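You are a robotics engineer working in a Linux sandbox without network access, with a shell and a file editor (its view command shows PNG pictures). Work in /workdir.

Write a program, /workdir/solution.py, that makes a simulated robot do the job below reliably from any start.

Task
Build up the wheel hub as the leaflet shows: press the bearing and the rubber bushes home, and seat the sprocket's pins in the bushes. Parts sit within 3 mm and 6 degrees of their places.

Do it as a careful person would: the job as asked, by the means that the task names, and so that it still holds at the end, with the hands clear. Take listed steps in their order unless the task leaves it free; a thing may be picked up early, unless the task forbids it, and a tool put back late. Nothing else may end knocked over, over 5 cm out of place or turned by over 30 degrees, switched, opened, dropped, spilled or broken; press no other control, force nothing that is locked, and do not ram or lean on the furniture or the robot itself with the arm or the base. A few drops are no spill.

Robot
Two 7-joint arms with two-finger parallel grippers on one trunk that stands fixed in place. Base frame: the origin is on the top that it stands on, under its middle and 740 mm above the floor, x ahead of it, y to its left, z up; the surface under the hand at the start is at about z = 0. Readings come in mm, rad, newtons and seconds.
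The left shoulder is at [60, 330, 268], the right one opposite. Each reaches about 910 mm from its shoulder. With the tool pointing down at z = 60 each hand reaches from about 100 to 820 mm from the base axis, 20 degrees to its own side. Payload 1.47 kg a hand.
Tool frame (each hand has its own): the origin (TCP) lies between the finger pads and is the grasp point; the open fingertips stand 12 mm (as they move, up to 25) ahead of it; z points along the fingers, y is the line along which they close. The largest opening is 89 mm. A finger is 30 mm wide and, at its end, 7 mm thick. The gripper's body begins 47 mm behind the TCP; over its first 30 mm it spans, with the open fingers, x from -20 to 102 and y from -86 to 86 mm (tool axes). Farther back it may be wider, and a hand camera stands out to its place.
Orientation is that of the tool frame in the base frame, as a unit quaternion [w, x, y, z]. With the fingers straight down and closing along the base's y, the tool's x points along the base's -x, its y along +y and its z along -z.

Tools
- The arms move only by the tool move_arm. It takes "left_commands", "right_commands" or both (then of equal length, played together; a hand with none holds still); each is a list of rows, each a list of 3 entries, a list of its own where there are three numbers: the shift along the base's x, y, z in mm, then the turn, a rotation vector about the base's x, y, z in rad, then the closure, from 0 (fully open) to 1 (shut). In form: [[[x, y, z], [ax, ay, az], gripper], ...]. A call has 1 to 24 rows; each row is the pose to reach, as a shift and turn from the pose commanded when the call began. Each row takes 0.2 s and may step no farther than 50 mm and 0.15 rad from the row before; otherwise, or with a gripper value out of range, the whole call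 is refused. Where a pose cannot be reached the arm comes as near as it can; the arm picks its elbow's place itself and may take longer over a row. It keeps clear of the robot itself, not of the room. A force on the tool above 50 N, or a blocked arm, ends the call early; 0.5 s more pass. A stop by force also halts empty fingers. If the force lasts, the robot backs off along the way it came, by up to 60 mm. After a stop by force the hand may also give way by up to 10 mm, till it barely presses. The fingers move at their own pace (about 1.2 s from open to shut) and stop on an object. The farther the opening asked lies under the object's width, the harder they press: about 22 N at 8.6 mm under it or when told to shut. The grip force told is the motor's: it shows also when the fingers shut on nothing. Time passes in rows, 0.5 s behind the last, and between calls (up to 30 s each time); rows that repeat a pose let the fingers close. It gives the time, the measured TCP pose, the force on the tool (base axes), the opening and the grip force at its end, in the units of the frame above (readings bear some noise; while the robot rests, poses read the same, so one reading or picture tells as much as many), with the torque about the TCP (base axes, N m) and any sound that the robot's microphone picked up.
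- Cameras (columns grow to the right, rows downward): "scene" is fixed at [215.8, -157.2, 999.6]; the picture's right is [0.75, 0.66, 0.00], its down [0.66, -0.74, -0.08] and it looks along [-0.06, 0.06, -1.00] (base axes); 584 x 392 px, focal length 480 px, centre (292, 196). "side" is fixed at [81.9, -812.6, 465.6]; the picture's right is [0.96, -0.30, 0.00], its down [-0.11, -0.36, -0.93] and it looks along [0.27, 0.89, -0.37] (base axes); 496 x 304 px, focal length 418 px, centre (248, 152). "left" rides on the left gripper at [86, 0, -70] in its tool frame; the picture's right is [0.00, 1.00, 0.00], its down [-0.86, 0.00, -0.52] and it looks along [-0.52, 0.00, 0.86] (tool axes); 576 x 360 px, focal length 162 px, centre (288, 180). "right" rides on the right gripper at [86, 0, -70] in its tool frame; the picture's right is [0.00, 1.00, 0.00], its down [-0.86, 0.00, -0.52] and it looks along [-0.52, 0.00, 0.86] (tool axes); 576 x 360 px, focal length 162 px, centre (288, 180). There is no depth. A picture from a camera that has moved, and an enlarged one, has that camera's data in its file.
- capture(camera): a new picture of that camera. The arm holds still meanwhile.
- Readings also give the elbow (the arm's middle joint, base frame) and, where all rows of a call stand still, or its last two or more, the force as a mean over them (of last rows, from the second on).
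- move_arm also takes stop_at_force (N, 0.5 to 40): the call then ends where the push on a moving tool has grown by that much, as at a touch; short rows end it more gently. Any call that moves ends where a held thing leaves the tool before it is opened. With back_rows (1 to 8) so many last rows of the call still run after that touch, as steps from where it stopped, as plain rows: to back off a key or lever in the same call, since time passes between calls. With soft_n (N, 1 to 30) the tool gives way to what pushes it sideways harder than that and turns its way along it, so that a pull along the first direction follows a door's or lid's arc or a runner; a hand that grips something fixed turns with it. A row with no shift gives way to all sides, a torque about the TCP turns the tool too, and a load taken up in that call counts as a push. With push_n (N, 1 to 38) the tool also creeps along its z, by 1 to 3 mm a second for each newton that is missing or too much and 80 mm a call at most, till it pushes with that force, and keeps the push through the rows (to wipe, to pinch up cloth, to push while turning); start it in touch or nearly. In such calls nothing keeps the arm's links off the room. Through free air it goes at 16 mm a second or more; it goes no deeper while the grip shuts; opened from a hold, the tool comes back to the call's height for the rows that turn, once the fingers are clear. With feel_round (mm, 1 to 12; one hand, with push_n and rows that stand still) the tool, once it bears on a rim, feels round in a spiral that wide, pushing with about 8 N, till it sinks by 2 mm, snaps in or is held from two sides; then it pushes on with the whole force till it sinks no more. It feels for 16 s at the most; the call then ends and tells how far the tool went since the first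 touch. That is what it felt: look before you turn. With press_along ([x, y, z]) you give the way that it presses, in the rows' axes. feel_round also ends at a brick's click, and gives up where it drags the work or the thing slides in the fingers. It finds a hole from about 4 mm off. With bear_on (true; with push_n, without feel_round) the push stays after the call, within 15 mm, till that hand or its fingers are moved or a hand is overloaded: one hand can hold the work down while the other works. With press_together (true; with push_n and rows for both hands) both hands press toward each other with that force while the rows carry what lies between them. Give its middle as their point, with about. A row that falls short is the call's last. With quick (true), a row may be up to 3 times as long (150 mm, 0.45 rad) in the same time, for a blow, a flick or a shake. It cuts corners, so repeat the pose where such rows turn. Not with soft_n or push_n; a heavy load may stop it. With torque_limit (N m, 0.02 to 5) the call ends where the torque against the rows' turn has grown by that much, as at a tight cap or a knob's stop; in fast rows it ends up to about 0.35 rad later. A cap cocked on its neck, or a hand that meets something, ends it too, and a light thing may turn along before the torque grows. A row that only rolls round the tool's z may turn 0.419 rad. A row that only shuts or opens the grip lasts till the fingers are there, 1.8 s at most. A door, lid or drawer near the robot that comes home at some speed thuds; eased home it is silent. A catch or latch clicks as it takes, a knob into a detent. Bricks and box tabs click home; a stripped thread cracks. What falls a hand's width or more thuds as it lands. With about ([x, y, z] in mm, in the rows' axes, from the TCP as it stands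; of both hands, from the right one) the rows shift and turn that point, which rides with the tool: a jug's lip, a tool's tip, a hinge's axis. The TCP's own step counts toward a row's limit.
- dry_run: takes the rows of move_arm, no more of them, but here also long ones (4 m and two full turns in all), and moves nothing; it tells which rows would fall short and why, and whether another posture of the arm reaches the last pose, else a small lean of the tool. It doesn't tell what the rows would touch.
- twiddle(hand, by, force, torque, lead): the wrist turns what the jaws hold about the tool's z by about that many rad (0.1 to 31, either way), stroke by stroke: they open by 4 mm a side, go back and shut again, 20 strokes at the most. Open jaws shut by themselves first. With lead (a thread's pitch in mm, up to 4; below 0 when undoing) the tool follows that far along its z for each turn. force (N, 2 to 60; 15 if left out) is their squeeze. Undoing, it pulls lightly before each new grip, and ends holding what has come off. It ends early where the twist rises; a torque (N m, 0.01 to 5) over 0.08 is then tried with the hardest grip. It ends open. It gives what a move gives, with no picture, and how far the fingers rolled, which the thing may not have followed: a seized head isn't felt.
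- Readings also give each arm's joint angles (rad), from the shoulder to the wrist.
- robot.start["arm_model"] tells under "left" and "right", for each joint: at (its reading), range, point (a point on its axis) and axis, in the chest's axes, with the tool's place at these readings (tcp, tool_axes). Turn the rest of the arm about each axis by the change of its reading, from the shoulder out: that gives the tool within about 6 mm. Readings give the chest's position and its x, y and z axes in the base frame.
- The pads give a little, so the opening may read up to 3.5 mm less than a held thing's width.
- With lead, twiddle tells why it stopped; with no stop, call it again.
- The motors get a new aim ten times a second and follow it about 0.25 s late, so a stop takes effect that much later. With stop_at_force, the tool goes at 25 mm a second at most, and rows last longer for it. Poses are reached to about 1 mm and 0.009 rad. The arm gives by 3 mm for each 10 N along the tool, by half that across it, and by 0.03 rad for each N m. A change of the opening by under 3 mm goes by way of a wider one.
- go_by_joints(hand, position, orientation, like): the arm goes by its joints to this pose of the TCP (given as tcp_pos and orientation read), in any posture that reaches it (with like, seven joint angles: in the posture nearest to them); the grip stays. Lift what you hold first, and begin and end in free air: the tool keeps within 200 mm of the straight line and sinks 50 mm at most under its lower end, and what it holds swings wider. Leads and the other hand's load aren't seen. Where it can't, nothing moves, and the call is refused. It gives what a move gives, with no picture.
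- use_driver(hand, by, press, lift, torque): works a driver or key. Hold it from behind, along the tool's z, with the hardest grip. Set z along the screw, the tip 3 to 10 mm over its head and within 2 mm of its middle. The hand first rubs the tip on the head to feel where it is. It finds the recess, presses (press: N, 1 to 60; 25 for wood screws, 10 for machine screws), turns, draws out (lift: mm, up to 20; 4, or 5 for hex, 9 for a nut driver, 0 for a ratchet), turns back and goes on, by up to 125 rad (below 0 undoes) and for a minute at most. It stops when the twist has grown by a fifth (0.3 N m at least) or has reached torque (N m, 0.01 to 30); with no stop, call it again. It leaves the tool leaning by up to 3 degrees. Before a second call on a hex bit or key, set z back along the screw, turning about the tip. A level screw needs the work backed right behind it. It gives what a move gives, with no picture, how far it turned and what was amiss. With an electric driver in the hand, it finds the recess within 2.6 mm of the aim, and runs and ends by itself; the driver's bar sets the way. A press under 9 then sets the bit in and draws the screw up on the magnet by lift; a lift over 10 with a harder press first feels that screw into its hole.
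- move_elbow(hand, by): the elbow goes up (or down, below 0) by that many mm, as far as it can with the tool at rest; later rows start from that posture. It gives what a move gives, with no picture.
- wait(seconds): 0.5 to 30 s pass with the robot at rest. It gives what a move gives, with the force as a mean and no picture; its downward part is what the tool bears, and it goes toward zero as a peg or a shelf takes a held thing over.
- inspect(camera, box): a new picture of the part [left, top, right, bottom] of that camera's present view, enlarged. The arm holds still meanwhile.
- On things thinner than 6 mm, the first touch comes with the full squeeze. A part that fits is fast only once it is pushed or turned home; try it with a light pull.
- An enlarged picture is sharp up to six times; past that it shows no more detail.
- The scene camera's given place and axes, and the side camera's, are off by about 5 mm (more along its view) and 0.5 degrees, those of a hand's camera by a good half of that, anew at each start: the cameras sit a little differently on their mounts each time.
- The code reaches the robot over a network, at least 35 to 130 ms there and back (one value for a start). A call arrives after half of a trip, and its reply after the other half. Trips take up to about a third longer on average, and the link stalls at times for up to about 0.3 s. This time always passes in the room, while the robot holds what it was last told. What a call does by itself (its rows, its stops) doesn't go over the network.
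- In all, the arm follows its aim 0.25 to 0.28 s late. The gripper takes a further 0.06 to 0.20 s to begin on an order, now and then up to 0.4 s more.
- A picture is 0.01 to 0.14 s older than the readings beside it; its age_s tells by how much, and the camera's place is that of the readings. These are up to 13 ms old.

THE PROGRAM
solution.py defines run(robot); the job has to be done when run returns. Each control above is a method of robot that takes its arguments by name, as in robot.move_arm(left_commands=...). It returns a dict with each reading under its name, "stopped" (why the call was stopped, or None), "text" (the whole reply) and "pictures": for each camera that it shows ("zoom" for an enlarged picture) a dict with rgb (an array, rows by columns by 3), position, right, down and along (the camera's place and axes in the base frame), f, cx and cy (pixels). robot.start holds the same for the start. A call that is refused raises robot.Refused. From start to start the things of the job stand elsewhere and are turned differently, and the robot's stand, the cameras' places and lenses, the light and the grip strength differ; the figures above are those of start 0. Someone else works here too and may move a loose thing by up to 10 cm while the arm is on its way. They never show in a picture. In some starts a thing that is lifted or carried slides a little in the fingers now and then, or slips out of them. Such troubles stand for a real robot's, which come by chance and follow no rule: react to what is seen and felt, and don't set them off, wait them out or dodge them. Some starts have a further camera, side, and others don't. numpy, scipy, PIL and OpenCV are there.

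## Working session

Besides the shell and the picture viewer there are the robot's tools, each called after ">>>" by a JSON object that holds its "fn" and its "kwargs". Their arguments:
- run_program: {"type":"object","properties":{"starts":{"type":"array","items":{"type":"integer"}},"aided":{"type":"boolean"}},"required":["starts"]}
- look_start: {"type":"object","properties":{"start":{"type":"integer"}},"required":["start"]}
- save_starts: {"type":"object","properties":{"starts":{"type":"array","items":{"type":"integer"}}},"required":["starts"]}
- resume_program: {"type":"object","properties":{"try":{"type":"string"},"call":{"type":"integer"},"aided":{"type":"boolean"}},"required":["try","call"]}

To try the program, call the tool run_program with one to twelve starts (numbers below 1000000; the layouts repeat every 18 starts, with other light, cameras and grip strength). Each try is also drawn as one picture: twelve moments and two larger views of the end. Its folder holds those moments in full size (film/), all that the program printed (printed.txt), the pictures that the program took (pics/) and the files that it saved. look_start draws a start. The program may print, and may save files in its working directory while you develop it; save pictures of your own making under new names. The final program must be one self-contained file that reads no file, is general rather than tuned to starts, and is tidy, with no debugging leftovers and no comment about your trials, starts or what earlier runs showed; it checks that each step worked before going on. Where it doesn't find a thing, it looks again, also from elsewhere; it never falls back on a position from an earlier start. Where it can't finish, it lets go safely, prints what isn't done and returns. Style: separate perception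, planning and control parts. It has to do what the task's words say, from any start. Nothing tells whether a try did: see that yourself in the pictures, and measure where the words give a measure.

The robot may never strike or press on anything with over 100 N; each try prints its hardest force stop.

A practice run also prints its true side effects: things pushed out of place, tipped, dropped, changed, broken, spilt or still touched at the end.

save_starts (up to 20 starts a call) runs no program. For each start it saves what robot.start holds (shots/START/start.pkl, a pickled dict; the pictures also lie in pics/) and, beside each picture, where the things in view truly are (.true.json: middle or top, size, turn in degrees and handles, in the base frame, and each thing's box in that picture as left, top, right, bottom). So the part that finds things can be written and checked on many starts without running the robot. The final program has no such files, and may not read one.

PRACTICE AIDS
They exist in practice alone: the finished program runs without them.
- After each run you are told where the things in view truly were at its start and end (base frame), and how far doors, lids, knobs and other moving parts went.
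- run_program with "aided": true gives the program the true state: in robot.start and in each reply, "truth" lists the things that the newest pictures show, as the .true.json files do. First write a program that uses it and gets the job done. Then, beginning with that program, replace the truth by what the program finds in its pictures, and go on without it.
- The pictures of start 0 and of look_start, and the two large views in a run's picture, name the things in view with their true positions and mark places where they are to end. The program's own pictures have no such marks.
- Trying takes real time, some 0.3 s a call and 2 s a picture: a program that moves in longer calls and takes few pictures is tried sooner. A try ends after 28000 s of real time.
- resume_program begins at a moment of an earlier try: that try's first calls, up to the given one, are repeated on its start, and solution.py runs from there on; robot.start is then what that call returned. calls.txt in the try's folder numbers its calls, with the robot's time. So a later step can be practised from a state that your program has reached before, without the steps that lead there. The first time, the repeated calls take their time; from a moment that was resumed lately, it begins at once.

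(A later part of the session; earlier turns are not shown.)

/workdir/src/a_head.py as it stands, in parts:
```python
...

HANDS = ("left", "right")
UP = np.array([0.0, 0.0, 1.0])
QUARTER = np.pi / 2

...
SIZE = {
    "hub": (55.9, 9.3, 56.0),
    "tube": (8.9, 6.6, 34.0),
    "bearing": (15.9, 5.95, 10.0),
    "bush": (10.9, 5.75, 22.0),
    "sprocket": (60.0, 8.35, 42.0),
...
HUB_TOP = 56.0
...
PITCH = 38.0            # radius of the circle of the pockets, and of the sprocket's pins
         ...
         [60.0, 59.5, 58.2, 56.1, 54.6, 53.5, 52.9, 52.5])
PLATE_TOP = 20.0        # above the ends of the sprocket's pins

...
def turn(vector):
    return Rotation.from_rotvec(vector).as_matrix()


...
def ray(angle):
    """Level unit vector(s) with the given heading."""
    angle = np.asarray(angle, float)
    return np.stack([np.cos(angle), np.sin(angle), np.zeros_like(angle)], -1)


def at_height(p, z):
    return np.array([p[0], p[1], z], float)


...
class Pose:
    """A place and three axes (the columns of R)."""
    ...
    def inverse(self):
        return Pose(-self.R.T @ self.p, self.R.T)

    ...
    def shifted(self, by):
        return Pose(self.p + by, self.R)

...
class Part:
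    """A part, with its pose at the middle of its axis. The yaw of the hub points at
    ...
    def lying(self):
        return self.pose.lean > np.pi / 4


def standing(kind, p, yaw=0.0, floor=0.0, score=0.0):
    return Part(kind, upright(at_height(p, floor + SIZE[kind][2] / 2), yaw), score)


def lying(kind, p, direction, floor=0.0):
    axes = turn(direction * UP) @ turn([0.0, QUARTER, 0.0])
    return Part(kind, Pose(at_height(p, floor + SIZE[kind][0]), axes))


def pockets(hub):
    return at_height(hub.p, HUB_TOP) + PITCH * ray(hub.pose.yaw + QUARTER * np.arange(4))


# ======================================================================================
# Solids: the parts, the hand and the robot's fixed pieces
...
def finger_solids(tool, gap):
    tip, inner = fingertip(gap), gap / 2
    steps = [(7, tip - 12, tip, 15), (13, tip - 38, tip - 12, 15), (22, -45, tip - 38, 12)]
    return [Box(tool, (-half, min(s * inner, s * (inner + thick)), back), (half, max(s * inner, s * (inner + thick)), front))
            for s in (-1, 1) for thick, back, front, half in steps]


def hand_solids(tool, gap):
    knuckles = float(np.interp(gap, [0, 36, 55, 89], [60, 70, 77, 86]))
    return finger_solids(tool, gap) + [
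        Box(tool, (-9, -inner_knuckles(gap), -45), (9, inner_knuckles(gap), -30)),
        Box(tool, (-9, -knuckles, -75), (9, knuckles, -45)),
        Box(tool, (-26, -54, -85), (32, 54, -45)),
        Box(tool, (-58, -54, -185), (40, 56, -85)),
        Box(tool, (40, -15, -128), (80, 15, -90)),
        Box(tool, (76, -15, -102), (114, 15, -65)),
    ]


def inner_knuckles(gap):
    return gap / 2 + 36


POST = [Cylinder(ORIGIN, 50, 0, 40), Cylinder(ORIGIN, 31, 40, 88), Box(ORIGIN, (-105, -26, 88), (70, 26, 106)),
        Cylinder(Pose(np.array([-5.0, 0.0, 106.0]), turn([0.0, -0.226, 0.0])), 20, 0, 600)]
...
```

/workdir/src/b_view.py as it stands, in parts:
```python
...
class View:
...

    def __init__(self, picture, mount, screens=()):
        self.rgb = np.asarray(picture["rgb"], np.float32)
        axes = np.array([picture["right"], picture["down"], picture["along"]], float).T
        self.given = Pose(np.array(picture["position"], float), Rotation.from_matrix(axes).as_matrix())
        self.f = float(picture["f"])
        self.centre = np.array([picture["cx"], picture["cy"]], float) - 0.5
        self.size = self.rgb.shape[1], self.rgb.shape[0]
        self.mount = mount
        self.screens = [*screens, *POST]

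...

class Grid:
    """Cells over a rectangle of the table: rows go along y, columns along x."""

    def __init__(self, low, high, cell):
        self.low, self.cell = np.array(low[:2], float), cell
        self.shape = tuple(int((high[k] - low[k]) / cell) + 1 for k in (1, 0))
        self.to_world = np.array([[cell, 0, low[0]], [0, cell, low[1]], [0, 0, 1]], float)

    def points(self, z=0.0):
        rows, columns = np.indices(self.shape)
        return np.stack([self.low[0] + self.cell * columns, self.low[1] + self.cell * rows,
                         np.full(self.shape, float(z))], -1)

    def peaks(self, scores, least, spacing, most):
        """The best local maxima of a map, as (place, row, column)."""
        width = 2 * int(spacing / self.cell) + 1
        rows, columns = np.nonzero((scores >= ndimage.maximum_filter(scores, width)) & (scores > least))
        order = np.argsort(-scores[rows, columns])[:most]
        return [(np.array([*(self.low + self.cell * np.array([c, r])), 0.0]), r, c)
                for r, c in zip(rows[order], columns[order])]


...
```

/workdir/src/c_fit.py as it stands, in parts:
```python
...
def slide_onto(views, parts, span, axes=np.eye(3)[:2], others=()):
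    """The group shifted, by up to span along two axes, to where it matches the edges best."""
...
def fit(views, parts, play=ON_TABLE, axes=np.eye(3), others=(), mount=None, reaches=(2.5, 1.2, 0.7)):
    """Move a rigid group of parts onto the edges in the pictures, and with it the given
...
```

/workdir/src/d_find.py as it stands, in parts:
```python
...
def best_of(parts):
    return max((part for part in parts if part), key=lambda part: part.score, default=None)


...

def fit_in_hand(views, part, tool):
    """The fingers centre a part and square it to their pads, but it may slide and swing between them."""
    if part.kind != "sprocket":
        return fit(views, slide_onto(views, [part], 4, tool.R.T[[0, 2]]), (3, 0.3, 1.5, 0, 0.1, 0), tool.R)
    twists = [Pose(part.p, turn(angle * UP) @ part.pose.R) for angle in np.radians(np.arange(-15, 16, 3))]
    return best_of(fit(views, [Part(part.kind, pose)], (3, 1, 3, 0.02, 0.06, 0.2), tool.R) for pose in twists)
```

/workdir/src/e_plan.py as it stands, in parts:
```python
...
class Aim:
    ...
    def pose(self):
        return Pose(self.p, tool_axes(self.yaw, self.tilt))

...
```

```bash
cd /workdir && cp -r src src_v1 && python3 - <<'E'
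p='src/a_head.py'; s=open(p).read()
s=s.replace('''HANDS = ("left", "right")
''','''HANDS = ("left", "right")
OTHER = {"left": "right", "right": "left"}
''')
s=s.replace('''def pockets(hub):
    return at_height(hub.p, HUB_TOP) + PITCH * ray(hub.pose.yaw + QUARTER * np.arange(4))


''','')
s=s.replace('''    knuckles = float(np.interp(gap, [0, 36, 55, 89], [60, 70, 77, 86]))
''','''    links, knuckles = gap / 2 + 36, float(np.interp(gap, [0, 36, 55, 89], [60, 70, 77, 86]))
''').replace("(-9, -inner_knuckles(gap), -45), (9, inner_knuckles(gap), -30)","(-9, -links, -45), (9, links, -30)")
s=s.replace('''def inner_knuckles(gap):
    return gap / 2 + 36


''','''WRIST_BACK, WRIST_OFFSET = 247.0, 76.0      # the wrist's joint, behind the TCP and off the tool's axis
CAMERA = np.array([86.0, 0.0, -70.0])       # in the tool's frame
''')
s=s.replace('''        return self.pose.lean > np.pi / 4
''','''        return self.pose.lean > np.pi / 4

    @property
    def half_height(self):
        radius, _, height = SIZE[self.kind]
        return radius if self.lying else height / 2

    @property
    def top(self):
        return self.p[2] + self.half_height

    @property
    def foot(self):
        return self.p[2] - self.half_height
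''')
s=s.replace("PLATE_TOP = 20.0        # above the ends of the sprocket's pins","PLATE_TOP, NUT_TOP = 20.0, 23.4     # above the ends of the sprocket's pins")
open(p,'w').write(s)

p='src/b_view.py'; s=open(p).read()
s=s.replace('''    def __init__(self, picture, mount, screens=()):''','''    def __init__(self, picture, mount):''').replace("self.screens = [*screens, *POST]","self.screens = list(POST)")
s=s.replace('''class Grid:''','''class HandView(View):
    """A picture of a hand's camera, with the pose of the tool and the fingers that it shows."""

    def __init__(self, picture, mount, camera_in_tool, gap):
        super().__init__(picture, mount)
        self.tool = self.given @ camera_in_tool.inverse()
        self.screens += finger_solids(self.tool, gap)


class Grid:''')
open(p,'w').write(s)

p='src/d_find.py'; s=open(p).read()
i=s.index('def fit_in_hand')
s=s[:i]+'''def fit_in_hand(view, part):
    """The fingers square a part to their pads, but it may slide and swing between them.
    One picture tells little about depth, so a slide is believed only where it is plain."""
    closing = view.tool.R[:, 1]
    axes = np.array([np.cross(closing, UP), closing, UP]).T
    if part.kind == "sprocket":
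        twists = [Pose(part.p, turn(angle * UP) @ part.pose.R) for angle in np.radians(np.arange(-15, 16, 3))]
        return best_of(fit([view], [Part(part.kind, pose)], (3, 1.5, 3, 0.02, 0.06, 0.2), axes) for pose in twists)
    swings = [Pose(part.p, turn(angle * closing) @ part.pose.R) for angle in np.radians([0, -8, 8, -16, 16])]
    guesses = [slide_onto([view], [Part(part.kind, pose)], 8, axes.T[[1, 2]]) for pose in swings]
    slid = best_of(fit([view], guess, (2, 2, 5, 0, 0.15, 0), axes) for guess in guesses)
    held = fit_at_height(view, part)
    return slid if slid.score > held.score + 0.1 or abs(slid.p[2] - part.p[2]) > 1.5 and slid.score > held.score - 0.03 else held


def fit_at_height(view, part):
    """A held part whose height is known."""
    closing = view.tool.R[:, 1]
    axes = np.array([np.cross(closing, UP), closing, UP]).T
    return fit([view], slide_onto([view], [part], 4, axes.T[:2]), (5, 2, 0, 0, 0.15, 0.1 * (part.kind == "sprocket")), axes)


def fit_seated(view, part):
    """A part in its place in the hub, at whatever height it has come to rest."""
    rests = [replace(part, pose=part.pose.shifted(up * UP)) for up in (0, 3, 6, 10, 15)]
    return best_of(fit([view], [rest], (0.5, 0.5, 3, 0, 0, 0.05 * (part.kind == "sprocket")), sunk_in=True) for rest in rests)
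'''
open(p,'w').write(s)
E
cat dev/common.py
```

```text
import sys,glob,pickle,time
import numpy as np
def load_src(upto='z'):
    g={'__name__':'__main__'}
    for f in sorted(glob.glob('/workdir/src/*.py')):
        if f.split('/')[-1][0]<=upto: exec(compile(open(f).read(),f,'exec'),g)
    return {k:v for k,v in g.items() if not k.startswith('__')}
```

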